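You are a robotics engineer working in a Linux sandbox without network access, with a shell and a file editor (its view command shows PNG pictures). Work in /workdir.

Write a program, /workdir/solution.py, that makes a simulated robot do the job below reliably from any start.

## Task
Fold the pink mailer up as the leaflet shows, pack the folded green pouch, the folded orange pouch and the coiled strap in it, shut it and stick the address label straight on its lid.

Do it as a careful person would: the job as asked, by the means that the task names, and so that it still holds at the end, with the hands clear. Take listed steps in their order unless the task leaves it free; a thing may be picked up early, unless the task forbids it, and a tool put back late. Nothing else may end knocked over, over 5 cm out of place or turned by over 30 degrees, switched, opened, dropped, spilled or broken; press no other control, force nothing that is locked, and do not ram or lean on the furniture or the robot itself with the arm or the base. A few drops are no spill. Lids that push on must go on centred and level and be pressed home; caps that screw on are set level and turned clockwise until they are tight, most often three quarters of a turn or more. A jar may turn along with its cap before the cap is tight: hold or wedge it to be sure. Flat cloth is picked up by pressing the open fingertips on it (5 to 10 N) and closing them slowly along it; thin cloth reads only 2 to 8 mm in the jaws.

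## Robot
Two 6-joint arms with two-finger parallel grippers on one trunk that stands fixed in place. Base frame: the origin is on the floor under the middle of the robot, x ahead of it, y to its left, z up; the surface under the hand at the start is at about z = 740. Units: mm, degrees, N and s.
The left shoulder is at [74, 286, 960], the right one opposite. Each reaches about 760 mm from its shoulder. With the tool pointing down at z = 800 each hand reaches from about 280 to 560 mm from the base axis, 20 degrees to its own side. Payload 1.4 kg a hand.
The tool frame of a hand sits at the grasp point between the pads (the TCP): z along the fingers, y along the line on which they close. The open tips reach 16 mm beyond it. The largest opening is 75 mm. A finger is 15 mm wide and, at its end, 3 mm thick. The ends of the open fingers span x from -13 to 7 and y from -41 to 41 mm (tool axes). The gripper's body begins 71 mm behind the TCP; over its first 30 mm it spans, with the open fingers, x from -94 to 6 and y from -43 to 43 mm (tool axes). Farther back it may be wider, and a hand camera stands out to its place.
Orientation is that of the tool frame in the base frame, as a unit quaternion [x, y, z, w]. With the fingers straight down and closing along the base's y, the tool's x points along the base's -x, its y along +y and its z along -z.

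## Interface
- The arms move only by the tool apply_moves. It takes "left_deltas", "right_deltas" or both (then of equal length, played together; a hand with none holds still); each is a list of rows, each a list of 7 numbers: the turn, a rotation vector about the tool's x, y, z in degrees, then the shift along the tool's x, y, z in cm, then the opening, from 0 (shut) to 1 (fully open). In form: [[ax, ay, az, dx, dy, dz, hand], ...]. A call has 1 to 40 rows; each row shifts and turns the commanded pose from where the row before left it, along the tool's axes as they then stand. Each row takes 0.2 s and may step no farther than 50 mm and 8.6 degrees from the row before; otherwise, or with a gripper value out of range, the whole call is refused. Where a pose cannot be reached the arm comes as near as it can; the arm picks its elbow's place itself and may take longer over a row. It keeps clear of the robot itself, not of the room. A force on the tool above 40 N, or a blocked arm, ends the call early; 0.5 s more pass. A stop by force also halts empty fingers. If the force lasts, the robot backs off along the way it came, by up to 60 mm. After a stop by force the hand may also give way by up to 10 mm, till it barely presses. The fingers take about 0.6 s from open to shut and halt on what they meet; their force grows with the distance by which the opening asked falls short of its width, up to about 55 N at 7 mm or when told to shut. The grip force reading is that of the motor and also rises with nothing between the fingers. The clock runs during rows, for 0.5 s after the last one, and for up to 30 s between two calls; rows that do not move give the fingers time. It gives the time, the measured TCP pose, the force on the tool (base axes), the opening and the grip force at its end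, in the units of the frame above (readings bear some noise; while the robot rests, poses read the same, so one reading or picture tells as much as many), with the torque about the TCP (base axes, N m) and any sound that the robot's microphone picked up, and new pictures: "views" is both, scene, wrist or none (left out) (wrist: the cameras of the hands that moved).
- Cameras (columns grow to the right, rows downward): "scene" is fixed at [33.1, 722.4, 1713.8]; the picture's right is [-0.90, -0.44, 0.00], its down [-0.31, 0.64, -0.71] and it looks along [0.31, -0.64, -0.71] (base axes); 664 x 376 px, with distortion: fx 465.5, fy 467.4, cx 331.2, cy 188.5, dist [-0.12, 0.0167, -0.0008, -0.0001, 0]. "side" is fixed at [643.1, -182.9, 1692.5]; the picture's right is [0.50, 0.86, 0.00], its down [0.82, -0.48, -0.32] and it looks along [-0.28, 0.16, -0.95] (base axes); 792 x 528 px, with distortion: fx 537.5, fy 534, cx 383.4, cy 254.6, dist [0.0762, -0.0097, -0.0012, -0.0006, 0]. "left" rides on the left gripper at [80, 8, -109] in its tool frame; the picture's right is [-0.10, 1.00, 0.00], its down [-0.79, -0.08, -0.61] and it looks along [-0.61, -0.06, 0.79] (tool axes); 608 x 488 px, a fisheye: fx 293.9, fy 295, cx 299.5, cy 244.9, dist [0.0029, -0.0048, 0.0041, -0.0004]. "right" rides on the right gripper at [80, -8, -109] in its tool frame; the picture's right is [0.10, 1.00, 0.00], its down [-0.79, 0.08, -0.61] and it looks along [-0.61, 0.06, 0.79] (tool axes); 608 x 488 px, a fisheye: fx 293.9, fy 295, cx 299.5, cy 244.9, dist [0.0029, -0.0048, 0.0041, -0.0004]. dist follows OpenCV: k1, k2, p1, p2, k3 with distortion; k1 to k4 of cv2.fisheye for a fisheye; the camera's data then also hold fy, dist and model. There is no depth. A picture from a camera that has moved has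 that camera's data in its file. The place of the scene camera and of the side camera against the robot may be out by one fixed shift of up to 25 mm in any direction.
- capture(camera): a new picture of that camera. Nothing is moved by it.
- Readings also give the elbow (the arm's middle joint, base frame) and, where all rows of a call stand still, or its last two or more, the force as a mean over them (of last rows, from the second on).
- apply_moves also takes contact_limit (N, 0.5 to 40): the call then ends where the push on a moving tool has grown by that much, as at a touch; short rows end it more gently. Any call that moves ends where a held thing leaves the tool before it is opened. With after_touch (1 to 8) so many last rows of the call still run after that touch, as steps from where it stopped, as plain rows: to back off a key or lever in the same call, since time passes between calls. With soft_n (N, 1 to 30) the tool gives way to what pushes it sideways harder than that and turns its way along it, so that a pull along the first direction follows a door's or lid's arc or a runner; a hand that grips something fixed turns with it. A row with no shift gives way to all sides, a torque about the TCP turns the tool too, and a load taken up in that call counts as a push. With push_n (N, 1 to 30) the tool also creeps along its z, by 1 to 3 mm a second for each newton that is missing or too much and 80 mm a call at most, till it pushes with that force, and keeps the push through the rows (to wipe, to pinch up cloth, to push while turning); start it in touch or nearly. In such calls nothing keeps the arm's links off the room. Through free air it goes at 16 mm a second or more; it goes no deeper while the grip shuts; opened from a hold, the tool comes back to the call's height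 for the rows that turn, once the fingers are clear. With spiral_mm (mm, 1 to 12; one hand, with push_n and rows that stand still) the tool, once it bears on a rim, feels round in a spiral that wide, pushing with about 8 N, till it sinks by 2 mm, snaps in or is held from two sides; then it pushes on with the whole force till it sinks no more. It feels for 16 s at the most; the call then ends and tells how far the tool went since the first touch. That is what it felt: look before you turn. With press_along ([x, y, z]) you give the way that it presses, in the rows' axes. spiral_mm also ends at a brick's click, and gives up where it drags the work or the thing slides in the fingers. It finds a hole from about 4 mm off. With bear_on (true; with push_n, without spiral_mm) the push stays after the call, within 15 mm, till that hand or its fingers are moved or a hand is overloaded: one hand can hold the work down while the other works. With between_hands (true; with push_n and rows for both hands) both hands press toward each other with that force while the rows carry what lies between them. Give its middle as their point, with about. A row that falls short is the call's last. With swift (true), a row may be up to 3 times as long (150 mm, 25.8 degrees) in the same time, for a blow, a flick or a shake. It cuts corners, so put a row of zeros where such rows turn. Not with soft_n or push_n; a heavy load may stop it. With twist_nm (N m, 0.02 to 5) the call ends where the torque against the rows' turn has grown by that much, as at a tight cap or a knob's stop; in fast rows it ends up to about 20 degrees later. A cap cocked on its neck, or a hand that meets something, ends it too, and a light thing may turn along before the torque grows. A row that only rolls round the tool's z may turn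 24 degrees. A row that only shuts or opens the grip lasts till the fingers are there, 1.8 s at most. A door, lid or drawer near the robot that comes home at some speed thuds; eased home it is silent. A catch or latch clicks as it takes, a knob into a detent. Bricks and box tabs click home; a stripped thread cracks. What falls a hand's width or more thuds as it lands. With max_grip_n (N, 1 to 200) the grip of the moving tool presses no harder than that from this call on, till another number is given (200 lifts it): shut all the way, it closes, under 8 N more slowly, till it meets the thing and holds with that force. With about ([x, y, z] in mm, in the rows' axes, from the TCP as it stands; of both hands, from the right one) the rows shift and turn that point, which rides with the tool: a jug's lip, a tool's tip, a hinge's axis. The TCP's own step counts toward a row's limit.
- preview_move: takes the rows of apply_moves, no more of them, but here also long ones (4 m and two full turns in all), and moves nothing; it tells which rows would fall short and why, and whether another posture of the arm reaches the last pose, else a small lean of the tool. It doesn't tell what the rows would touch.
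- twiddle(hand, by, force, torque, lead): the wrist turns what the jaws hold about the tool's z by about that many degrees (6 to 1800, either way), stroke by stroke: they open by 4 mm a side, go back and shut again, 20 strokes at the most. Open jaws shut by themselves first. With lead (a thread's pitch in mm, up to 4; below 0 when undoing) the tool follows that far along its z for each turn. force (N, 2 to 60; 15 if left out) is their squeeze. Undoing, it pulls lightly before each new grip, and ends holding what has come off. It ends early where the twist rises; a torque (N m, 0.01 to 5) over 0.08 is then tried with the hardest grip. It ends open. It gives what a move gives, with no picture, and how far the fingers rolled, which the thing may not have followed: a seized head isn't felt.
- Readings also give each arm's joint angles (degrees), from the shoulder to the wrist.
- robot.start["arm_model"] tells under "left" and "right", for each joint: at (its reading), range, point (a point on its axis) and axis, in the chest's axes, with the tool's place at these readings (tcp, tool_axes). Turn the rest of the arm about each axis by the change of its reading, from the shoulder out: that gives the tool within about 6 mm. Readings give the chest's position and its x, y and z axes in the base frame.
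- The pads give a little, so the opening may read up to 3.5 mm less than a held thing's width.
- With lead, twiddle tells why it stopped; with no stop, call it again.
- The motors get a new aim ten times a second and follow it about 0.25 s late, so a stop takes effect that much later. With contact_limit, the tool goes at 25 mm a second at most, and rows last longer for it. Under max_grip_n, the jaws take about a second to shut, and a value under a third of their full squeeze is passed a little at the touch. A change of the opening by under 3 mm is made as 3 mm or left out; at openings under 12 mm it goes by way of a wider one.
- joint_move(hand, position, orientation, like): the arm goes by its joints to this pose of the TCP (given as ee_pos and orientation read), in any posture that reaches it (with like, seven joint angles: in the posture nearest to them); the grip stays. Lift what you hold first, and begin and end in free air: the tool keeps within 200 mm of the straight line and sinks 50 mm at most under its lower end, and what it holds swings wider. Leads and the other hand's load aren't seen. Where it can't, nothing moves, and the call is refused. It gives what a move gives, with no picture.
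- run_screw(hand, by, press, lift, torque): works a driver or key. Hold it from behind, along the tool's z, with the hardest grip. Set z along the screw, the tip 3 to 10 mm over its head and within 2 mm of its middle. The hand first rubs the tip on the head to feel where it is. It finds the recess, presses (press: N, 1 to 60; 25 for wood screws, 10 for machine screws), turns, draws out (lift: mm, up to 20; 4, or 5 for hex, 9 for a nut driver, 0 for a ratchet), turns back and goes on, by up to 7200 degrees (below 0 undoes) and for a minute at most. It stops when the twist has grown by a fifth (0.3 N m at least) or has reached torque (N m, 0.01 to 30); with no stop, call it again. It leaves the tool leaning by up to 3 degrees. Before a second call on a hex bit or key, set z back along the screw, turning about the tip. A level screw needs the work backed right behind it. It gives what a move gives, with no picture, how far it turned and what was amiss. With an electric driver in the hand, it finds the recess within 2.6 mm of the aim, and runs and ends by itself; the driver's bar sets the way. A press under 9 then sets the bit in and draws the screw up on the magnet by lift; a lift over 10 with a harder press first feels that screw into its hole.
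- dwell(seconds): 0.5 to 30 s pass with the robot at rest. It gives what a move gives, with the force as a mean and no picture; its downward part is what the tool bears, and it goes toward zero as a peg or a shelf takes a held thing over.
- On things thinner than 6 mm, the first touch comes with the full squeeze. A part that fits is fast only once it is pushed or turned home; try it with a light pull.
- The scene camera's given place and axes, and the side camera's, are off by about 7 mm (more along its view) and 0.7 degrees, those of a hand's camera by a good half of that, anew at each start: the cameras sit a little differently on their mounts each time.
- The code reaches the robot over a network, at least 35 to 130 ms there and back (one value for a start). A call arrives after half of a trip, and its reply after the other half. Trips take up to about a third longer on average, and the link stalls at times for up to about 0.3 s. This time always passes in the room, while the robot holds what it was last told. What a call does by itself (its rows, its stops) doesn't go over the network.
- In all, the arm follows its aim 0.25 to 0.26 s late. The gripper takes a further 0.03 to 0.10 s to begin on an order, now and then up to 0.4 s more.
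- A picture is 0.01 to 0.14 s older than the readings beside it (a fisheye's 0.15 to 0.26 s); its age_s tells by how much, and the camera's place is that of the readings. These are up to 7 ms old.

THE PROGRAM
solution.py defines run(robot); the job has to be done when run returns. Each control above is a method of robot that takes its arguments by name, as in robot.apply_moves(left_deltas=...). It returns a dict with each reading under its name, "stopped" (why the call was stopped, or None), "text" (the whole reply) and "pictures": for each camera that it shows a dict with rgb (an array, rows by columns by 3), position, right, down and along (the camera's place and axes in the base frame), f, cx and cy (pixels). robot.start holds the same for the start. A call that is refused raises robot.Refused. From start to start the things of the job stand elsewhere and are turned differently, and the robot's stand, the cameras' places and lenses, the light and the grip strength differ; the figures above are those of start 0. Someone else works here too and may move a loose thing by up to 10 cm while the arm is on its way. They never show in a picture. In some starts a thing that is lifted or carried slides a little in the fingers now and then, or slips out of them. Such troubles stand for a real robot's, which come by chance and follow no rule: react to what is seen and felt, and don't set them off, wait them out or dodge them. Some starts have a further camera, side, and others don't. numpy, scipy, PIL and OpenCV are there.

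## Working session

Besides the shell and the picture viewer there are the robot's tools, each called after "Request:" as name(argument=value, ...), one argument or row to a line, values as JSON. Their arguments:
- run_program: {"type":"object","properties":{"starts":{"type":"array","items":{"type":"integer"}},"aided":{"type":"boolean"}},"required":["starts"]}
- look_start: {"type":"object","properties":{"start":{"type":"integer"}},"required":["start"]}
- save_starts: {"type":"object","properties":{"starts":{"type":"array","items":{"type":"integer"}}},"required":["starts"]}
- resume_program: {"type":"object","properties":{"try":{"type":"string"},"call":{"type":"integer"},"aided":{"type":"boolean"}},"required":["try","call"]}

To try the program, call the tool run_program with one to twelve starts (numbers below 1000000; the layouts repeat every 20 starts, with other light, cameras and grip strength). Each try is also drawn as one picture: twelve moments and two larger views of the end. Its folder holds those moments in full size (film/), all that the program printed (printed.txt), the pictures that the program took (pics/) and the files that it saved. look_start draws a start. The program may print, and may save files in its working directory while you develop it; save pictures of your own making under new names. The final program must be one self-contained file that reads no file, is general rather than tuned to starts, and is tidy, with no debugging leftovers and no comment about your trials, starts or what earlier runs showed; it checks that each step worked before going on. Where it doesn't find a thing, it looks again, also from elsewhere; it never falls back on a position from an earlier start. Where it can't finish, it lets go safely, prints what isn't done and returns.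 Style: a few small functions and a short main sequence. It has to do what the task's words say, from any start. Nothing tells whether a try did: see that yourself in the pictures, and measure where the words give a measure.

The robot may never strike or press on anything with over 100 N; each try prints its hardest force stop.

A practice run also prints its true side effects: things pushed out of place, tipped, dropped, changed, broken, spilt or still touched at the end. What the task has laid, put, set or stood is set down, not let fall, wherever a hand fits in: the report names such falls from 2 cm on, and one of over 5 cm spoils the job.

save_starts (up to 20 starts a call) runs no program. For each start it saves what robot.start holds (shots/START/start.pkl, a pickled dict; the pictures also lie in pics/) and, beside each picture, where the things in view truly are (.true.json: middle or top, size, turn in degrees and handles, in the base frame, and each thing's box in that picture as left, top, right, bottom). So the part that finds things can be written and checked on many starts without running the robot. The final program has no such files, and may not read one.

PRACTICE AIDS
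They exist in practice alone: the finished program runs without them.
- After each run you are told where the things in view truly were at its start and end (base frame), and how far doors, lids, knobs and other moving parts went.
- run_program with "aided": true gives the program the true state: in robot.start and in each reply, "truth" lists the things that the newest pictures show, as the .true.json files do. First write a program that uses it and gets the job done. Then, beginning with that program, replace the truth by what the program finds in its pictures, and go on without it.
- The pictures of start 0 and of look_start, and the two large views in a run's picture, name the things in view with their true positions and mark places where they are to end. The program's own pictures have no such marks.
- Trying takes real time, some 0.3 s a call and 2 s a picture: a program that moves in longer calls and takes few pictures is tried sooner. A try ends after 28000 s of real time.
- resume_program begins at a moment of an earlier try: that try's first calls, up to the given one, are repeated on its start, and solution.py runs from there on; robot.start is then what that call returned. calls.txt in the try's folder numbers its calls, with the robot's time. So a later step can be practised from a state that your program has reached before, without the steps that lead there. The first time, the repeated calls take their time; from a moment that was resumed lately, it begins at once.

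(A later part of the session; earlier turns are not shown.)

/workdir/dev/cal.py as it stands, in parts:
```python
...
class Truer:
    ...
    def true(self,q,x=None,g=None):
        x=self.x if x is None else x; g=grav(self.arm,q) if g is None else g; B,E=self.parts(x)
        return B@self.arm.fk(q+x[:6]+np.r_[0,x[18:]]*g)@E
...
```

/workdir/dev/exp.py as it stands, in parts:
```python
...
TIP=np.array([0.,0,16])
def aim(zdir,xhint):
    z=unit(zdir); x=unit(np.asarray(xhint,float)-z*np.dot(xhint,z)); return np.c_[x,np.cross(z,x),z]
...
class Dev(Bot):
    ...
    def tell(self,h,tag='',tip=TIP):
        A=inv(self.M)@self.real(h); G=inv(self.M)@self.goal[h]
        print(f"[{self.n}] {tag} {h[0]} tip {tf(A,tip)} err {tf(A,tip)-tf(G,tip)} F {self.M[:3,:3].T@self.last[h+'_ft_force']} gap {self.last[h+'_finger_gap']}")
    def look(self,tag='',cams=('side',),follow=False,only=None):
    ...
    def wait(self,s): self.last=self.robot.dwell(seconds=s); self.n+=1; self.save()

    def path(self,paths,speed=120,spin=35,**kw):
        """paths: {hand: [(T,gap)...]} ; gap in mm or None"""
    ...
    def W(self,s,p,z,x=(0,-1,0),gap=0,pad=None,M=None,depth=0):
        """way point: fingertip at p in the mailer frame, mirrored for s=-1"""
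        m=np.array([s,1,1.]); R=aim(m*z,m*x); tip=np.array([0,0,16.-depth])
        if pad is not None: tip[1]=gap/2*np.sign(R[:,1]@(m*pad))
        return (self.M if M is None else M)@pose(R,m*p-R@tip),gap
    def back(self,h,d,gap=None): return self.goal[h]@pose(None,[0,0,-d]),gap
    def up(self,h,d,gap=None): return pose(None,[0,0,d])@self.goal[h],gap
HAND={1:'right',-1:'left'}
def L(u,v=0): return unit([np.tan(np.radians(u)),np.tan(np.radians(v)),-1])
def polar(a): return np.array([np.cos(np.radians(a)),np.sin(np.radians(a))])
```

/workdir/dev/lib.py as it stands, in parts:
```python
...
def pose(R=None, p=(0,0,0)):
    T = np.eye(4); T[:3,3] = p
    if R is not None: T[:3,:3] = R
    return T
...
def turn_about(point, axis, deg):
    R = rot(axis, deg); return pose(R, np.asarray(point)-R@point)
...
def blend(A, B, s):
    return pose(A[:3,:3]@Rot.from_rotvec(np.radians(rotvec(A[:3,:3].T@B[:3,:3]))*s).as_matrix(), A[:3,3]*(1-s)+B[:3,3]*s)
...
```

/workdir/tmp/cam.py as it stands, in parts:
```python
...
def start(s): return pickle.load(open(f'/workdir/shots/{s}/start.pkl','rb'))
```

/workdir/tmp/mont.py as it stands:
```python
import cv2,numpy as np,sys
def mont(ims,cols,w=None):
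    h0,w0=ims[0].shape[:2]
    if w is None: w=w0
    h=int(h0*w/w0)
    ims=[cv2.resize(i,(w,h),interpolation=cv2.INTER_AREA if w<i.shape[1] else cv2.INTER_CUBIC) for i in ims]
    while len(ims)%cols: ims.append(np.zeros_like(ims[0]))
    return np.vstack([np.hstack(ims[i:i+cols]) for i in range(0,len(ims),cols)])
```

View /workdir/tmp/o.png

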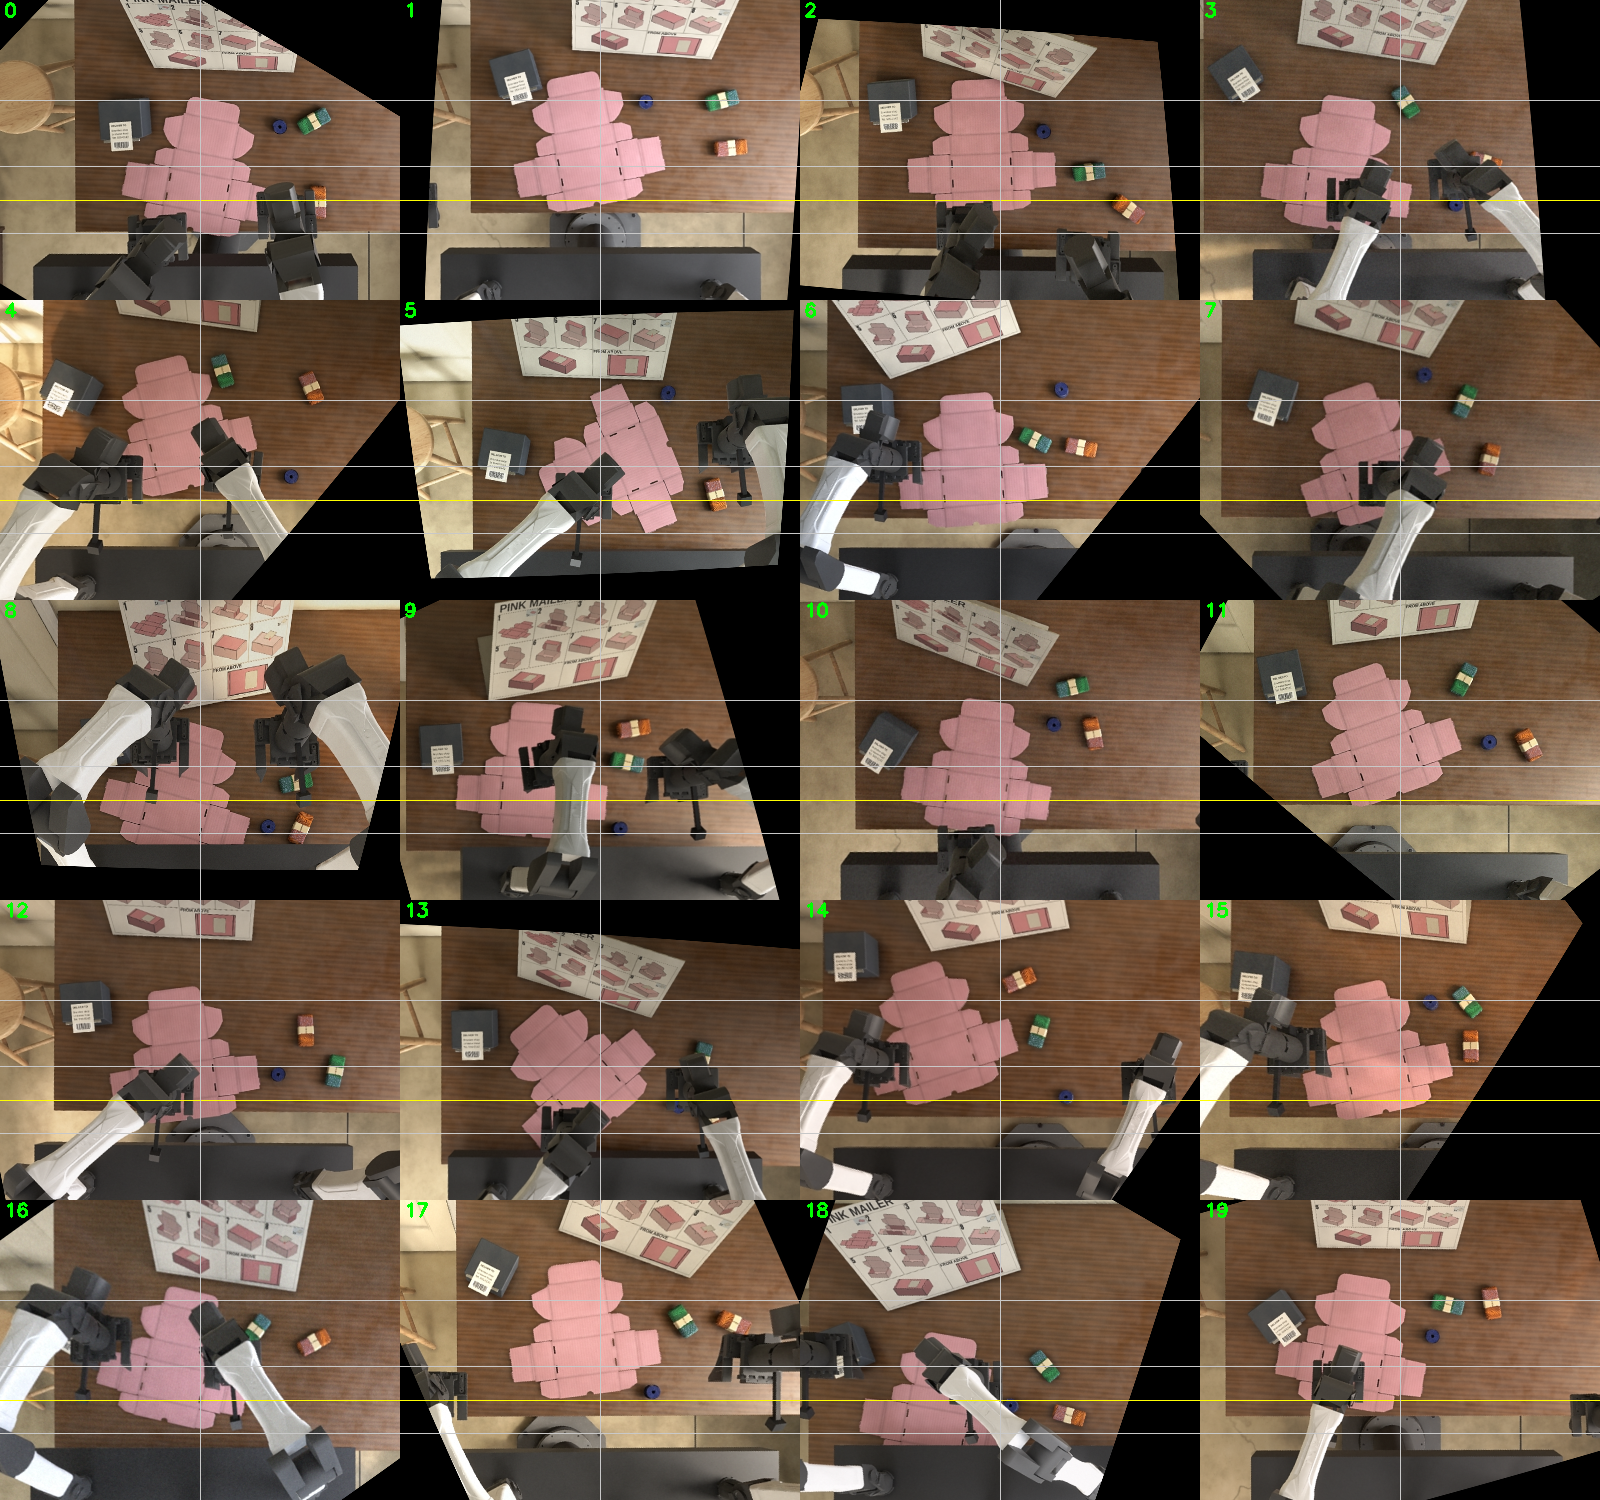

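View /workdir/tmp/leaf.png

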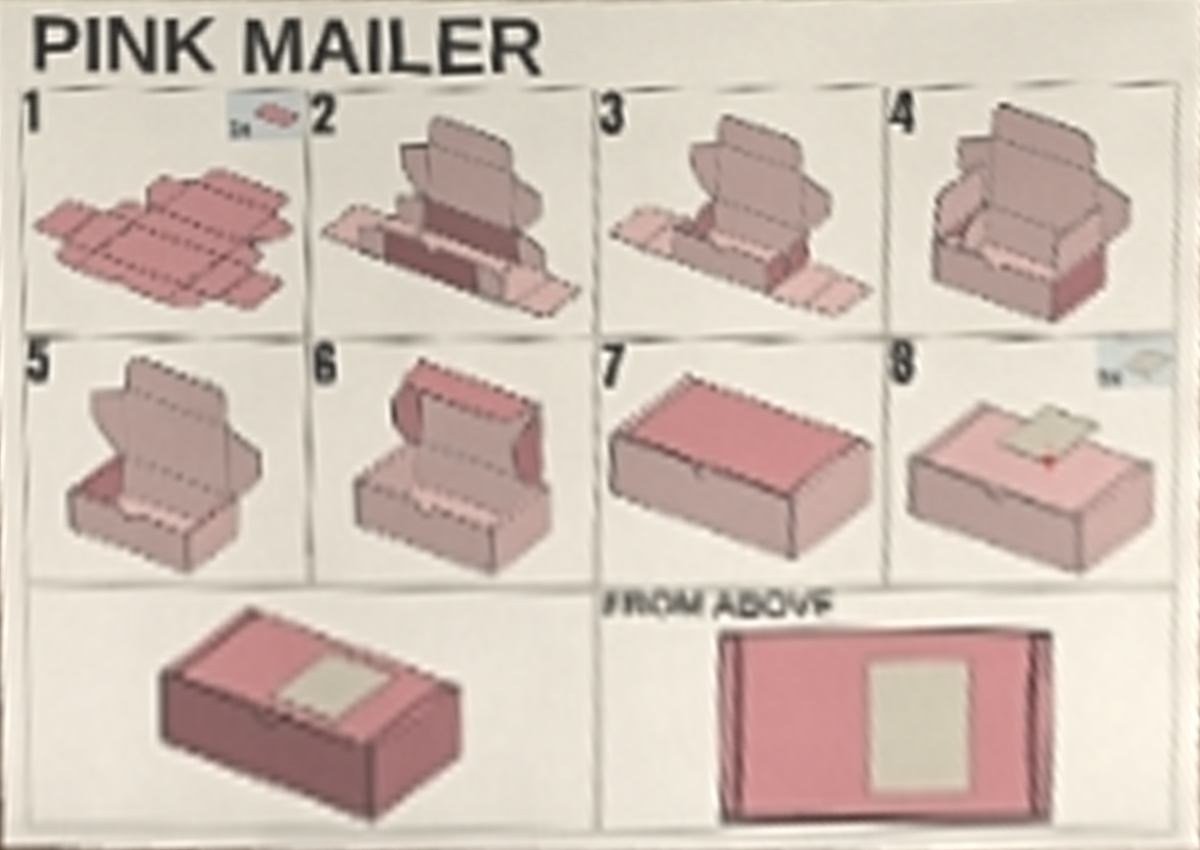

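```bash
cd /workdir
cat tmp/log.sh; cat runs/015_start1/log.txt | head -30; cat runs/019_start1/log.txt | head; cat runs/021_start1/log.txt | head -30; python - <<'EOF'
import pickle,sys,json
sys.path.insert(0,'dev')
from lib import *
for s in range(20):
    T={}
    import glob
    for f in glob.glob(f'shots/{s}/pics/*.true.json'):
        d=json.load(open(f))
        for t in (d if isinstance(d,list) else d.get('things',d)): T[t['name']]=t
    if s==0: print(list(T)); print(T['address label']); print(T['coiled strap'])
    g=lambda k:(np.array(T[k].get('centre',T[k].get('top'))[:2]).round().astype(int).tolist(),round(T[k].get('yaw',0))) if k in T else None
    print(s,*[g(k) for k in('pink mailer','address label','folded green pouch','folded orange pouch','coiled strap')])
EOF
```

```text
cat $(ls -d /workdir/runs/* | tail -1)/log.txt | sed 's/ moved/ mv/; s/ z 74[012].0 tilt 0//; s/  */ /g; s/\[ /[/g'
[4]  l tip [-143.8   76.5    0.7] err [-6.8  6.5  4.7] F [0.1 3.2 1.5] gap 0.0
[4]  r tip [149.2  78.5   1. ] err [12.2  8.5  5. ] F [1.1 1.9 1.1] gap 0.0
[5] sq t=8.8 moved [ 1.  -0.2] 0 z 742.0 tilt 0 | 
[6]  l tip [-154.5   91.7    0.6] err [-17.5  21.7   4.6] F [-4.7  2.7  5.1] gap 0.0
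[6]  r tip [134.5  85.6   1. ] err [-2.5 15.6  5. ] F [0.2 3.2 2.4] gap 0.0
[9] dragged t=14.5 moved [-5. 14.] 1 z 742.0 tilt 0 | 
[12]  l tip [-38.1   1.2   0.9] err [ 1.9  1.2 16.9] F [-3.7 -1.4  7.6] gap 0.0
[12]  r tip [149.4 172.9   1.9] err [-0.6  0.9  4.9] F [-0.4 -1.6  2. ] gap 0.0
[13] down t=19.0 moved [ 3.  -0.1] 0 z 741.0 tilt 0 | 
[14]  r tip [133.4 173.    1.7] err [11.4  1.   4.7] F [ 4.4 -3.3  1.4] gap 0.0
[15] pre t=21.1 moved [ 3.  -0.1] 1 z 741.0 tilt 0 | 
[16]  r tip [125.6 171.4   6.2] err [ 4.6 -0.1 -3.8] F [-0.  -0.1 -0.6] gap 0.0
[17] z10 t=23.6 moved [3.  0.9] 1 z 741.0 tilt 0 | 
[18]  r tip [122.9 170.2  15.2] err [ 2.9 -0.1 -4.8] F [-0.9  3.5 -1.8] gap 0.0
[19] z20 t=25.7 moved [3.  0.9] 1 z 741.0 tilt 0 | 
[20]  r tip [121.9 167.8  31.7] err [ 3.4  0.9 -3.3] F [-0.6  1.2 -1.3] gap 0.0
[21] z35 t=28.6 moved [3.  0.9] 1 z 741.0 tilt 0 | 
[22]  r tip [119.9 160.8  45.6] err [ 2.9 -0.8 -4.4] F [ 0.9  0.2 -0.2] gap 0.0
[23] z50 t=31.5 moved [3.  0.9] 1 z 741.0 tilt 0 | 
[24]  r tip [116.7 153.   66.6] err [ 1.7  1.4 -3.4] F [ 0.1  1.5 -0.4] gap 0.0
[25] z70 t=35.2 moved [3.  0.9] 1 z 741.0 tilt 0 | 
[26]  r tip [114.5 139.7  87.2] err [ 1.5  1.5 -2.8] F [-0.1  1.3 -0.8] gap 0.0
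[27] z90 t=39.3 moved [3.  0.9] 1 z 741.0 tilt 0 | 
[23] free t=36.8 moved [0. 0.] 0 z 741.0 tilt 0 | Rinn=10 Rtop=7
[24]  r tip [193.4  -0.5  15.9] err [ 5.3 -0.5 -2.1] F [ 3.4  2.5 -2. ] gap 35.5
[25] under t=38.5 moved [0. 0.] 0 z 741.0 tilt 0 | Rinn=11 Rtop=9
[26]  r tip [181.3  -1.2  40.8] err [ 5.3 -1.2 -3.2] F [ 1.5 -0.1 -0.6] gap 35.5
[27] a45 t=40.8 moved [0. 0.] 0 z 741.0 tilt 0 | Rinn=19 Rout=5 Rtop=16
[28]  r tip [154.8  -0.6  51.6] err [ 8.6 -0.6 -4.7] F [ 4.   2.9 -1.9] gap 35.9
[29] a90 t=43.3 moved [0. 0.] 0 z 741.0 tilt 0 | Rinn=20 Rout=18 Rtop=18
[30]  r tip [127.9  -2.2  42.8] err [10.2 -2.2 -1. ] F [ 4.1 -2.2  1.3] gap 35.9
[31] a130 t=45.6 moved [0. 0.] 0 z 741.0 tilt 0 | Rinn=14 Rout=38 Rtop=13
[32]  r tip [131.6  -2.7  16.1] err [29.3 -2.7  0.1] F [ 8.  -1.9  5.1] gap 36.3
[26] pinch r tip [190.7  -1.5  29.1] err [-1.6 -1.5  1. ] F [-0.2 -0.4 -0.3] gap 2.2
[29] prop t=47.4 moved [ 2.9 -6.1] -1 z 761.0 tilt 13 | Rinn=17 Rout=5 Rtop=14
[30]  l tip [-151.2  182.4   62.1] err [-39.2   4.   54.3] F [-17.5 -15.7  20. ] gap 0.0
[32] rest t=50.7 moved [ 4.  -1.1] 0 z 751.0 tilt 5 | Rinn=17 Rout=6 Rtop=14
[35] free t=53.2 moved [ 0.9 -3. ] -1 z 742.0 tilt 0 | Lbear=1 Lwing=1 Ltop=1 Rinn=10 Rtop=8
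[37]  r tip [ 13.3 -24.2   1.5] err [-1.7  0.8 17.5] F [ 4.1 -2.4 13.5] gap 0.0
[39] held t=59.8 moved [ 0.9 -3. ] -1 z 741.0 tilt 0 | Lbear=1 Lfear=1 Lwing=1 Lout=1 Rtop=8
[40]  l tip [-107.7  151.8   70.1] err [-0.4 -1.  -6.4] F [-0.2  5.4 -1.2] gap 0.0
[42] a40 t=63.6 moved [0. 0.] 0 z 741.0 tilt 0 | Lbear=1 Lwing=1 Lout=1 Rtop=8
[43]  l tip [-105.4   79.   115.9] err [-3.4  1.3 -5.7] F [-0.8  4.4  0. ] gap 0.0
[45] a80 t=67.8 moved [0. 0.] 0 z 741.0 tilt 0 | Lbear=1 Lfear=1 Lout=1 Ltop=1 Rtop=8
[46]  l tip [-100.4   16.5  112.5] err [-2.1  1.6 -3.5] F [-0.8  0.8 -0.9] gap 0.0
[48] a110 t=71.1 moved [0. 0.] 0 z 741.0 tilt 0 | Lbear=1 Lout=1 Ltop=1 Rtop=8
[52] rest t=77.9 moved [0. 0.] 0 z 741.0 tilt 0 | Lbear=1 Lfear=1 Lwing=1 Lout=1 Rtop=8
['pink mailer', 'folded green pouch', 'pink mailer inside', 'folded orange pouch', 'coiled strap', 'address label', 'pink mailer front wall', 'pink mailer right inner wall', 'pink mailer right wall top', 'pink mailer left front ear', 'pink mailer left outer wall', 'pink mailer right outer wall', 'pink mailer right back ear', 'pink mailer right front ear', 'pink mailer back wall', 'pink mailer left wall top']
{'name': 'address label', 'centre': [503.0, 215.0, 815.0], 'size': [60.0, 80.0, 0.0], 'yaw': -86.0, 'tilt': 0, 'foot_top_z': [815.0, 816.0]}
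{'name': 'coiled strap', 'centre': [521.0, -231.0, 749.0], 'size': [41.0, 39.0, 18.0], 'yaw': 83.0, 'tilt': 0, 'foot_top_z': [740.0, 758.0], 'box': [135, 278, 161, 303]}
0 ([322, 18], -101) ([503, 215], -86) ([537, -334], -61) ([294, -346], -180) ([521, -231], 83)
1 ([390, 30], -79) ([617, 230], -74) ([590, -368], -75) ([447, -394], 95) ([584, -140], -96)
2 ([386, 62], -87) ([563, 319], -85) ([393, -261], -82) ([282, -381], -125) ([514, -123], 172)
3 ([331, 190], -98) ([636, 461], -56) ([597, -19], 33) ([414, -257], 73) ([288, -168], -82)
4 ([447, 64], -76) ([580, 397], -115) ([686, -60], 18) ([635, -327], 23) ([368, -267], -122)
5 ([429, -98], 22) ([398, 289], -101) ([445, -383], -138) ([319, -340], 15) ([621, -200], 158)
6 ([347, 92], -85) ([532, 389], -86) ([486, -96], -116) ([464, -235], 79) ([638, -176], 63)
7 ([373, 73], -71) ([565, 396], -108) ([603, -192], 157) ([429, -267], 166) ([681, -70], 79)
8 ([270, 82], -106) ([428, 273], -83) ([364, -282], 103) ([226, -296], 157) ([231, -198], -46)
9 ([310, 214], -94) ([409, 485], -86) ([414, -67], -103) ([514, -87], 99) ([216, -46], -65)
10 ([313, 71], -98) ([445, 348], -122) ([635, -221], 103) ([494, -282], -168) ([522, -165], -100)
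11 ([441, 37], -71) ([625, 338], -78) ([677, -193], -27) ([480, -387], -152) ([487, -268], -118)
12 ([342, 41], -82) ([516, 321], -85) ([376, -414], 169) ([498, -323], 3) ([363, -241], -155)
13 ([328, 44], -49) ([467, 376], -89) ([425, -292], -15) ([245, -319], 27) ([283, -223], -165)
14 ([431, 176], -72) ([676, 428], -87) ([508, -114], 164) ([662, -55], 115) ([311, -196], 137)
15 ([380, 85], -78) ([617, 423], -97) ([600, -187], 40) ([467, -198], -178) ([599, -76], 105)
16 ([354, 82], -103) ([471, 352], -121) ([510, -167], -38) ([474, -340], 120) ([265, -231], 19)
17 ([432, 53], -83) ([642, 353], -117) ([533, -237], -147) ([525, -388], -115) ([322, -145], -45)
18 ([214, 204], -100) ([400, 443], -69) ([400, -127], 40) ([253, -200], 75) ([281, -27], 30)
19 ([395, 160], -99) ([516, 347], -54) ([588, -133], -104) ([592, -265], 10) ([493, -86], 62)
```

```bash
cd /workdir; cat > dev/steps.py <<'EOF'
from exp import *
def inner(b,s,a,gap,r=38,v=0,M=None):
    u,z=np.array([156.8,1.4])+6.8*polar(a/2)+r*polar(a); c,n=polar(a)
    return b.W(s,[u,v,z],[-c,0,-n],gap=gap,M=M)
def press(b,h,H,depth=-16):
    b.path({h:[H(90),H(25)]}); b.path({h:[H(depth)]},40); b.tell(h,'press')
def curl(b,s,v=0):
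    h=HAND[s]; O=lambda u,z,ln=15: b.W(s,[u,v,z],L(-ln),gap=36,pad=X)
    b.path({h:[O(240,90),O(238,12)]}); b.path({h:[O(235,-2),O(197,-2)]},20); b.path({h:[O(195,20),O(188,46),O(175,46,35)]},12); b.wait(2); b.look('curl')
    b.path({h:[O(190,46,35),O(235,30,35)]},60)
def handle(b,s,v=0):
    h=HAND[s]; O=lambda u,z,ln=45,gap=30: b.W(s,[u,v,z],L(-ln),gap=gap,pad=X)
    b.path({h:[O(240,30),O(235,5)]}); b.path({h:[O(200,5),O(192,18),inner(b,s,40,12,v=v)]},40)
    b.path({h:[inner(b,s,40,0,v=v)]*2}); b.tell(h,'pinch')
def wing(b,a,u=112,r=122,hinge=56.6,ln=55):
    v,z=np.array([hinge,1.4])+r*polar(a); return b.W(1,[u,v,z],L(-ln))
EOF
cat > solution.py <<'EOF'
import sys; sys.path.insert(0,'/workdir/dev')
from steps import *
def run(robot):
    b=Dev(robot,('015_start1',13))
    b.path({'left':[b.up('left',90),b.W(-1,[240,-25,90],L(-15))],'right':[b.up('right',90)]})
    press(b,'right',lambda z:b.W(1,[-40,0,z],L(-10)))
    curl(b,-1,-25); handle(b,-1,-25)
    b.path({'right':[b.up('right',90),wing(b,40,150),wing(b,30,175),wing(b,3,165)]})
    tilt=lambda a:inner(b,-1,40,0,v=-25,M=b.M@turn_about([0,-117,0],X,a))
    b.path({'left':[tilt(14)]},40); b.look('prop',('right','side'))
    b.path({'right':[wing(b,3,110)]},40); b.tell('right')
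    b.path({'left':[tilt(5)]},30); b.look('rest',('right',))
    b.path({'left':[(b.goal['left'],30)]*2+[b.back('left',45)]},40); b.look('free',('right','side'),True)
    b.path({'left':[b.up('left',60)]}); press(b,'left',lambda z:b.W(-1,[0,-92,z],L(-15),x=(1,0,0))); b.look('held',('right','side'))
    b.path({'right':[wing(b,x,110,235,-56.6) for x in np.arange(2,62,4)]},70); b.tell('right'); b.look('up',('right','side')); b.wait(3)
    b.path({'right':[wing(b,x,110,235,-56.6) for x in np.arange(58,3,-4)]},90); b.look('down',('right','side'))
    b.path({'left':[b.up('left',70)]}); b.look('crease',('left','side'),True)
EOF
```

```text
(no output)
```

Request:
resume_program(
  try="015_start1",
  call=13,
  aided=true,
)

```text
start 1: the program ran to its end; ended at 82 s after 37 calls; force stops 0; side effects: none; picture: runs/022_start1/film.png
truly, at the start (base frame, mm): pink mailer middle [390.0, 30.0, 741.0], turned -79.0 degrees; folded green pouch middle [590.0, -368.0, 749.0], turned -75.0 degrees; pink mailer inside top [394.0, 31.0, 743.0], turned -79.0 degrees; folded orange pouch middle [447.0, -394.0, 749.0], turned 95.0 degrees; coiled strap middle [584.0, -140.0, 749.0], turned -96.0 degrees; address label middle [617.0, 230.0, 815.0], turned -74.0 degrees; pink mailer left inner wall middle [353.0, 220.0, 741.0], turned to 0.0 degrees (shut 90.0, open 0.0); pink mailer left wall top middle [359.0, 188.0, 741.0], turned to 0.0 degrees (shut 90.0, open 0.0); pink mailer left outer wall middle [366.0, 154.0, 741.0], turned to -0.0 degrees (shut 90.0, open 0.0); pink mailer left front ear middle [283.0, 129.0, 741.0], turned to -0.0 degrees (shut 90.0, open 0.0); pink mailer left back ear middle [452.0, 162.0, 741.0], turned to 0.0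 degrees (shut 90.0, open 0.0); pink mailer left lid wing middle [539.0, 168.0, 741.0], turned to 0.0 degrees (shut 90.0, open 0.0)
truly, at the end (base frame, mm): pink mailer middle [332.0, -6.0, 742.0], turned -86.0 degrees; folded green pouch middle [590.0, -368.0, 749.0], turned -75.0 degrees; pink mailer inside top [336.0, -6.0, 743.0], turned -86.0 degrees; folded orange pouch middle [447.0, -394.0, 749.0], turned 95.0 degrees; coiled strap middle [584.0, -140.0, 749.0], turned -96.0 degrees; address label middle [617.0, 230.0, 815.0], turned -74.0 degrees; pink mailer right lid wing middle [512.0, -102.0, 742.0], turned to -0.3 degrees (shut 90.0, open 0.0); pink mailer front wall middle [246.0, -11.0, 741.0], turned to -1.0 degrees (shut 90.0, open 0.0); pink mailer right back ear middle [425.0, -118.0, 742.0], turned to 0.1 degrees (shut 90.0, open 0.0); pink mailer left front ear middle [239.0, 106.0, 741.0], turned to 0.1 degrees (shut 90.0, open 0.0); pink mailer lid middle [504.0, 5.0, 742.0], turned to 0.4 degrees (shut 90.0, open 0.0); pink mailer right front ear middle [254.0, -128.0, 742.0], turned to 0.0 degrees (shut 90.0, open 0.0); pink mailer tuck flap middle [586.0, 10.0, 742.0], turned to 0.3 degrees (shut 90.0, open 0.0); pink mailer back wall middle [419.0, 0.0, 742.0], turned to -0.2 degrees (shut 90.0, open 0.0); pink mailer left outer wall middle [324.0, 120.0, 742.0], turned to 0.3 degrees (shut 90.0, open 0.0); pink mailer right outer wall middle [340.0, -132.0, 742.0], turned to -0.0 degrees (shut 90.0, open 0.0)
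truly, parts that move: pink mailer left inner wall turns from 90 (shut) to 0 (open) degrees: 0 at the start, -0.2 to 0 on the way, -0.2 at the end; pink mailer left wall top turns from 90 (shut) to 0 (open) degrees: 0 at the start, -0.3 to 0 on the way, -0.3 at the end; pink mailer left outer wall turns from 90 (shut) to 0 (open) degrees: -0 at the start, -0 to 0.4 on the way, 0.3 at the end; pink mailer left front ear turns from 90 (shut) to 0 (open) degrees: -0 at the start, -0 to 0.1 on the way, 0.1 at the end; pink mailer left back ear turns from 90 (shut) to 0 (open) degrees: 0 at the start, 0 to 0.1 on the way, 0.1 at the end; pink mailer left lid wing turns from 90 (shut) to 0 (open) degrees: 0 at the start, 0 to 0 on the way, 0 at the end; pink mailer right lid wing turns from 90 (shut) to 0 (open) degrees: 0 at the start, -0.3 to 0 on the way, -0.3 at the end; pink mailer right back ear turns from 90 (shut) to 0 (open) degrees: 0.1 at the start, 0.1 to 0.1 on the way, 0.1 at the end
```

```bash
cd /workdir; sh tmp/log.sh; python tmp/show.py last all 0-999 4 400
```

```text
[16] press r tip [-40.4 1.4 0.5] err [-0.4 1.4 16.5] F [2.9 -1.4 8.2] gap 0.0
[21] curl t=40.7 mv [11.1 2.8] 3 | 
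[25] pinch l tip [-192. -24.3 29.5] err [0.3 0.7 1.3] F [-0.1 0.3 -0.2] gap 0.0
[29] prop t=53.6 mv [11.1 2.8] 3 | 
[30] r tip [111.6 176.5 5.8] err [1.6 -2. -2. ] F [0.1 -0. 0.2] gap 0.0
[32] rest t=56.9 mv [11.1 2.8] 3 | 
[35] free t=59.5 mv [11.1 2.8] 3 | 
[38] press l tip [0.9 -92. 1.3] err [0.9 0. 17.3] F [-3.9 -1.5 10.5] gap 0.0
[40] held t=66.4 mv [0. 0.] 0 z 744.0 tilt 0 | bwall=-1 fwall=-4
[41] r tip [111.5 67.7 199.9] err [1.5 -0.2 -0.8] F [0.6 1.7 -0.2] gap 0.0
[43] up t=73.0 mv [-0.1 -1. ] 0 z 754.0 tilt 7 | bwall=-1 fwall=-4
[47] down t=80.2 mv [-0.1 -1. ] 0 z 753.0 tilt 6 | bwall=-2 fwall=-6
[50] crease t=81.5 mv [0. 0.] 0 | fwall=-1
/workdir/runs/022_start1 14
```

View /workdir/tmp/o.png

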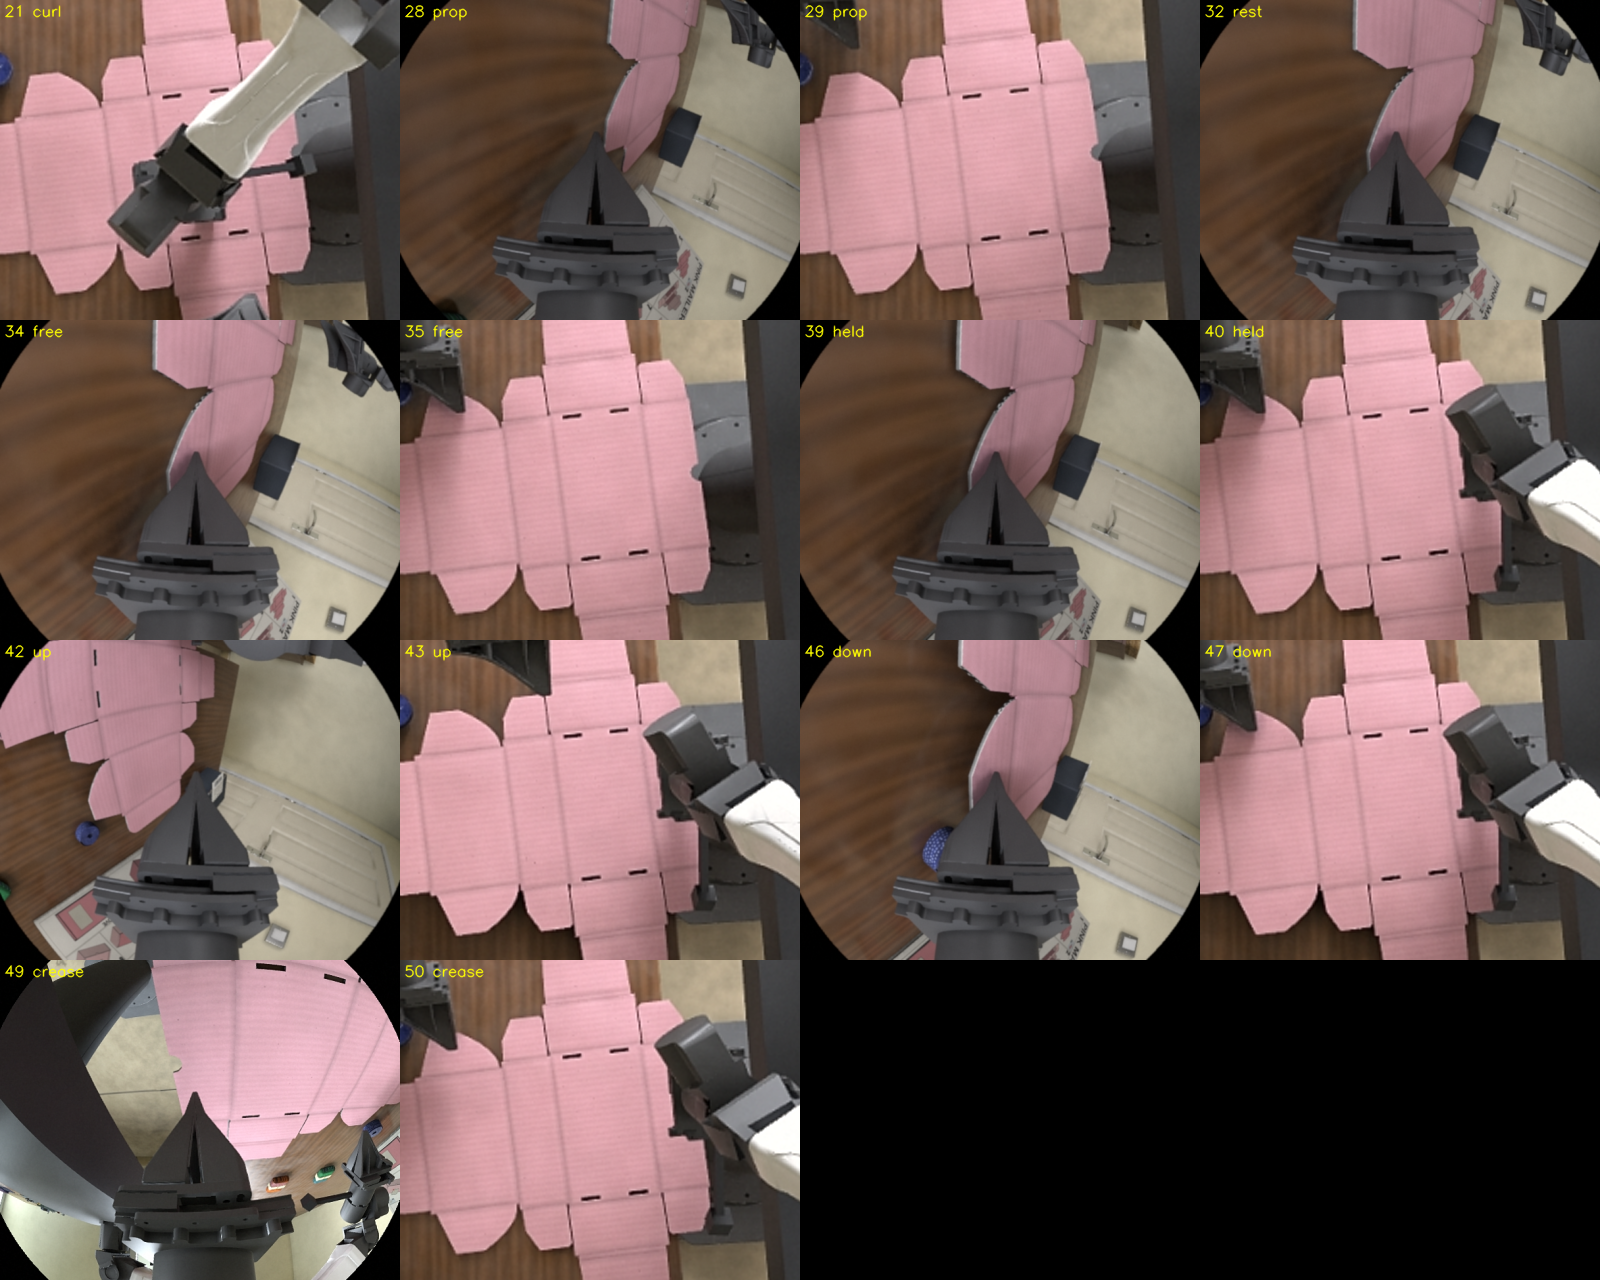

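```bash
cd /workdir
cat >> dev/steps.py <<'EOF'
def frame(x,y,yaw): return pose(rot(Z,yaw),[x,y,740])
def cage(b,G):
    C=lambda s,u,v,z,M: b.W(s,[u,v,z],L(-10,5),M=M)
    both=lambda *w:{HAND[s]:[C(s,*x) for x in w] for s in(1,-1)}
    M=b.M
    b.path(both((155,73,80,M),(155,73,15,M)))
    D=[blend(M,G,t) for t in np.linspace(0,1,6)]
    b.path(both((155,73,-4,M),(141,62,-4,M),*[(141,60,-4,m) for m in D],(141,54,-4,G)),50)
    b.path(both((152,70,-2,G),(155,73,60,G)),80); b.M=G; b.look('moved',follow=True)
EOF
cat > solution.py <<'EOF'
import sys; sys.path.insert(0,'/workdir/dev')
from steps import *
def run(robot):
    b=Dev(robot)
    cage(b,frame(303,0,-90))
    S=lambda z:b.W(-1,[20,-101,z],L(-10),x=(1,0,0))
    b.path({'left':[S(90),S(20)],'right':[wing(b,30,175),wing(b,4,160)]})
    b.path({'left':[S(-12)]},30); b.tell('left'); b.look('seesaw',('right','side'))
    b.path({'right':[wing(b,3,108)]},50); b.tell('right')
    b.path({'left':[S(20)]},30); b.look('free',('right','side'),True)
    b.path({'left':[S(60)]}); press(b,'left',lambda z:b.W(-1,[0,-40,z],L(-5,10),x=(1,0,0)),-18); b.look('held',('right','side'),True)
    for a0,a in((3,60),(60,105),(105,120)):
        b.path({'right':[wing(b,x,108-x/8) for x in np.arange(a0,a+1,5)]},70); b.tell('right'); b.look(f'a{a}',('right','side'))
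    b.path({'left':[b.back('left',40)]},50); b.look('off',('right','side'))
EOF
```

```text
(no output)
```

Request:
run_program(
  starts=[1],
  aided=true,
)

```text
start 1: the program ran to its end; ended at 36 s after 29 calls; force stops 0; side effects: none; picture: runs/023_start1/film.png
truly, at the start (base frame, mm): pink mailer middle [390.0, 30.0, 741.0], turned -79.0 degrees; folded green pouch middle [590.0, -368.0, 749.0], turned -75.0 degrees; pink mailer inside top [394.0, 31.0, 743.0], turned -79.0 degrees; folded orange pouch middle [447.0, -394.0, 749.0], turned 95.0 degrees; coiled strap middle [584.0, -140.0, 749.0], turned -96.0 degrees; address label middle [617.0, 230.0, 815.0], turned -74.0 degrees; pink mailer left inner wall middle [353.0, 220.0, 741.0], turned to 0.0 degrees (shut 90.0, open 0.0); pink mailer left wall top middle [359.0, 188.0, 741.0], turned to 0.0 degrees (shut 90.0, open 0.0); pink mailer left outer wall middle [366.0, 154.0, 741.0], turned to -0.0 degrees (shut 90.0, open 0.0); pink mailer left front ear middle [283.0, 129.0, 741.0], turned to -0.0 degrees (shut 90.0, open 0.0); pink mailer left back ear middle [452.0, 162.0, 741.0], turned to 0.0 degrees (shut 90.0, open 0.0); pink mailer left lid wing middle [539.0, 168.0, 741.0], turned to 0.0 degrees (shut 90.0, open 0.0)
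truly, at the end (base frame, mm): pink mailer middle [310.0, 11.0, 742.0], turned -82.0 degrees; folded green pouch middle [590.0, -368.0, 749.0], turned -75.0 degrees; pink mailer inside top [314.0, 11.0, 743.0], turned -82.0 degrees; folded orange pouch middle [447.0, -394.0, 749.0], turned 95.0 degrees; coiled strap middle [584.0, -140.0, 749.0], turned -96.0 degrees; address label middle [617.0, 230.0, 815.0], turned -74.0 degrees; pink mailer front wall middle [225.0, -1.0, 742.0], turned to 1.3 degrees (shut 90.0, open 0.0); pink mailer left front ear middle [210.0, 116.0, 742.0], turned to 0.0 degrees (shut 90.0, open 0.0); pink mailer right outer wall middle [327.0, -115.0, 742.0], turned to 0.4 degrees (shut 90.0, open 0.0); pink mailer right wall top middle [332.0, -148.0, 742.0], turned to -0.1 degrees (shut 90.0, open 0.0); pink mailer left outer wall middle [294.0, 136.0, 742.0], turned to 0.1 degrees (shut 90.0, open 0.0); pink mailer right front ear middle [241.0, -117.0, 742.0], turned to 0.1 degrees (shut 90.0, open 0.0); pink mailer right inner wall middle [336.0, -181.0, 742.0], turned to -0.1 degrees (shut 90.0, open 0.0); pink mailer back wall middle [397.0, 22.0, 742.0], turned to 0.1 degrees (shut 90.0, open 0.0); pink mailer right back ear middle [411.0, -94.0, 742.0], turned to 0.3 degrees (shut 90.0, open 0.0); pink mailer left wall top middle [289.0, 170.0, 742.0], turned to -0.0 degrees (shut 90.0, open 0.0)
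truly, parts that move: pink mailer left inner wall turns from 90 (shut) to 0 (open) degrees: 0 at the start, 0 to 0 on the way, 0 at the end; pink mailer left wall top turns from 90 (shut) to 0 (open) degrees: 0 at the start, 0 to 0 on the way, -0 at the end; pink mailer left outer wall turns from 90 (shut) to 0 (open) degrees: -0 at the start, -0 to 0.3 on the way, 0.1 at the end; pink mailer left front ear turns from 90 (shut) to 0 (open) degrees: -0 at the start, -0 to -0 on the way, 0 at the end; pink mailer left back ear turns from 90 (shut) to 0 (open) degrees: 0 at the start, 0 to 0 on the way, 0 at the end; pink mailer left lid wing turns from 90 (shut) to 0 (open) degrees: 0 at the start, 0 to 0 on the way, 0 at the end; pink mailer right back ear turns from 90 (shut) to 0 (open) degrees: 0 at the start, 0 to 0.4 on the way, 0.3 at the end; pink mailer right wall top turns from 90 (shut) to 0 (open) degrees: 0 at the start, -0.1 to 0 on the way, -0.1 at the end
```

```bash
cd /workdir; sh tmp/log.sh; python tmp/show.py last all 0-999 5 320
```

```text
[4] mv t=12.1 moved [-3. 4.] 0 | 
[6] l tip [-18.5 -100.1 -8.3] err [1.5 0.9 3.7] F [-0.1 0. 2.8] gap 0.0
[8] seesaw t=17.8 mv [-0. -2.] 0 z 752.0 tilt 10 | fwall=-3
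[9] r tip [108.2 177.7 4.8] err [0.2 -0.7 -3. ] F [0.4 2.9 -1.8] gap 0.0
[12] free t=21.5 mv [-4. 0.] 2 z 748.0 tilt 6 | fwall=-2 Rwing=2
[15] press l tip [1.4 -40.4 1.6] err [1.4 -0.4 19.6] F [-4.6 -3.8 13.4] gap 0.0
[17] held t=26.3 mv [0. 0.] 0 z 743.0 tilt 2 | bwall=4 lid=1 Rwing=8
[18] r tip [108. 129.6 98.3] err [7.2 8.3 -6.5] F [0.9 4.6 -1.5] gap 0.0
[20] a60 t=29.5 mv [-3.9 3.1] 6 | fwall=1 Rwing=14
[21] r tip [96.7 25.8 118.3] err [1.8 0.8 -0.9] F [0.9 1.8 -1.1] gap 0.0
[23] a105 t=32.2 mv [-3.9 3.1] 6 | fwall=1
[24] r tip [94.3 -3.8 106. ] err [1.3 0.6 -1. ] F [1.3 0.7 -0.4] gap 0.0
[26] a120 t=33.8 mv [-3.9 3.1] 6 | fwall=1
[29] off t=35.4 mv [-3.9 3.1] 6 | fwall=1
/workdir/runs/023_start1 15
```

View /workdir/tmp/o.png

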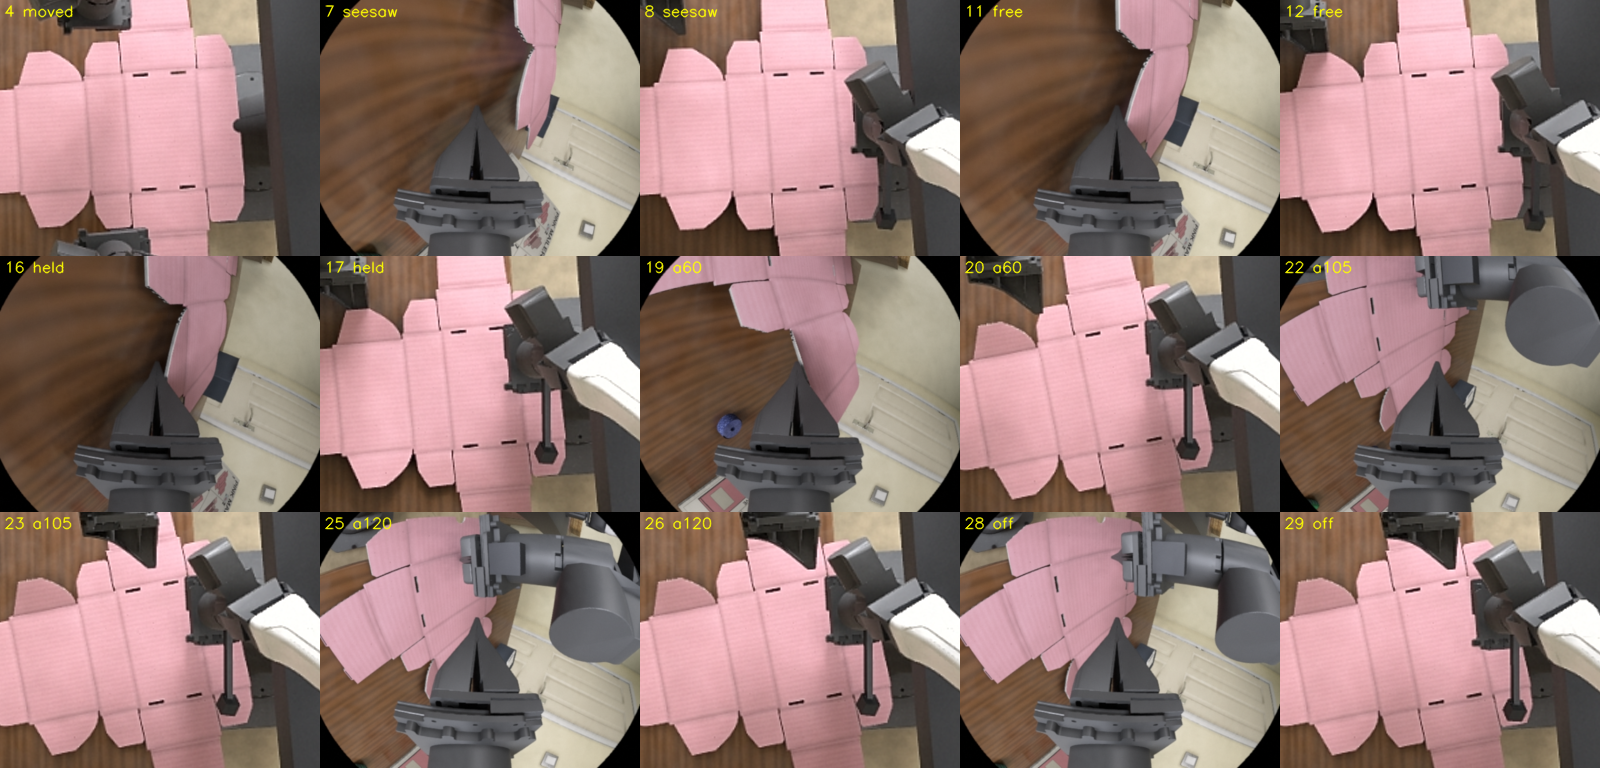

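```bash
cd /workdir; cat > tmp/t6.py <<'EOF'
import sys,pickle; sys.path.insert(0,'/workdir/dev')
from exp import *
s0=pickle.load(open('shots/1/start.pkl','rb')); A={h:Arm(s0,h) for h in HANDS}
print(A['right'].point, A['right'].axis, A['right'].range)
def D(ln,az): return np.array([-np.sin(np.radians(ln))*np.cos(np.radians(az)),np.sin(np.radians(ln))*np.sin(np.radians(az)),-np.cos(np.radians(ln))])
for x0 in(190,250,310,375):
  for y0 in(0,80):
    M=pose(rot(Z,-90),[x0,y0,740]); out=[]
    for ln,az in((60,0),(60,15),(60,30),(75,15),(75,30)):
        w=99;q=None
        for a in range(0,111,10):
            v,z=np.array([56.6,6])+190*polar(a); R=aim(D(ln,az),[0,-1,0]); T=M@pose(R,np.array([45,v,z])-R@TIP)
            q,m=A['right'].ik(T,q)
            if m<w: w=m; k=(a,int(np.argmin(np.minimum(q-A['right'].range[:,0],A['right'].range[:,1]-q))))
        out.append(f'{ln},{az}: {w:.0f} {k}')
    print(x0,y0,' | '.join(out))
EOF
python tmp/t6.py
```

```text
[[  59.8 -300.1  918.9]
 [  74.7 -313.5  959.8]
 [  90.2 -327.4 1223. ]
 [ 276.8 -495.8 1244.2]
 [ 306.7 -522.7 1170.5]
 [ 277.3 -496.8 1134.9]] [[ 0.   0.   1. ]
 [ 0.7  0.7  0. ]
 [ 0.7  0.7  0. ]
 [ 0.7  0.7  0. ]
 [-0.7  0.7 -0. ]
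 [-0.  -0.  -1. ]] [[-148.  173.]
 [ -88.  118.]
 [   2.  175.]
 [ -88.   88.]
 [   2.  178.]
 [-118.  118.]]
190 0 60,0: 19 (110, 2) | 60,15: 10 (110, 2) | 60,30: 7 (110, 2) | 75,15: -5 (110, 2) | 75,30: -10 (110, 2)
190 80 60,0: 25 (110, 2) | 60,15: 18 (110, 2) | 60,30: 16 (110, 2) | 75,15: 6 (110, 2) | 75,30: 2 (110, 2)
250 0 60,0: 30 (0, 4) | 60,15: 20 (110, 2) | 60,30: 13 (110, 2) | 75,15: 7 (110, 2) | 75,30: -2 (110, 2)
250 80 60,0: 34 (0, 4) | 60,15: 27 (110, 2) | 60,30: 22 (110, 2) | 75,15: 15 (110, 2) | 75,30: 9 (110, 2)
310 0 60,0: 29 (0, 2) | 60,15: 31 (110, 2) | 60,30: 22 (110, 2) | 75,15: 20 (110, 2) | 75,30: 9 (110, 2)
310 80 60,0: 12 (0, 2) | 60,15: 38 (110, 2) | 60,30: 31 (110, 2) | 75,15: 26 (110, 2) | 75,30: 18 (110, 2)
375 0 60,0: -99 (0, 2) | 60,15: 27 (0, 2) | 60,30: 35 (110, 2) | 75,15: 25 (0, 4) | 75,30: 23 (110, 2)
375 80 60,0: -99 (0, 2) | 60,15: -99 (0, 2) | 60,30: 41 (0, 1) | 75,15: 21 (0, 1) | 75,30: 31 (110, 2)
```

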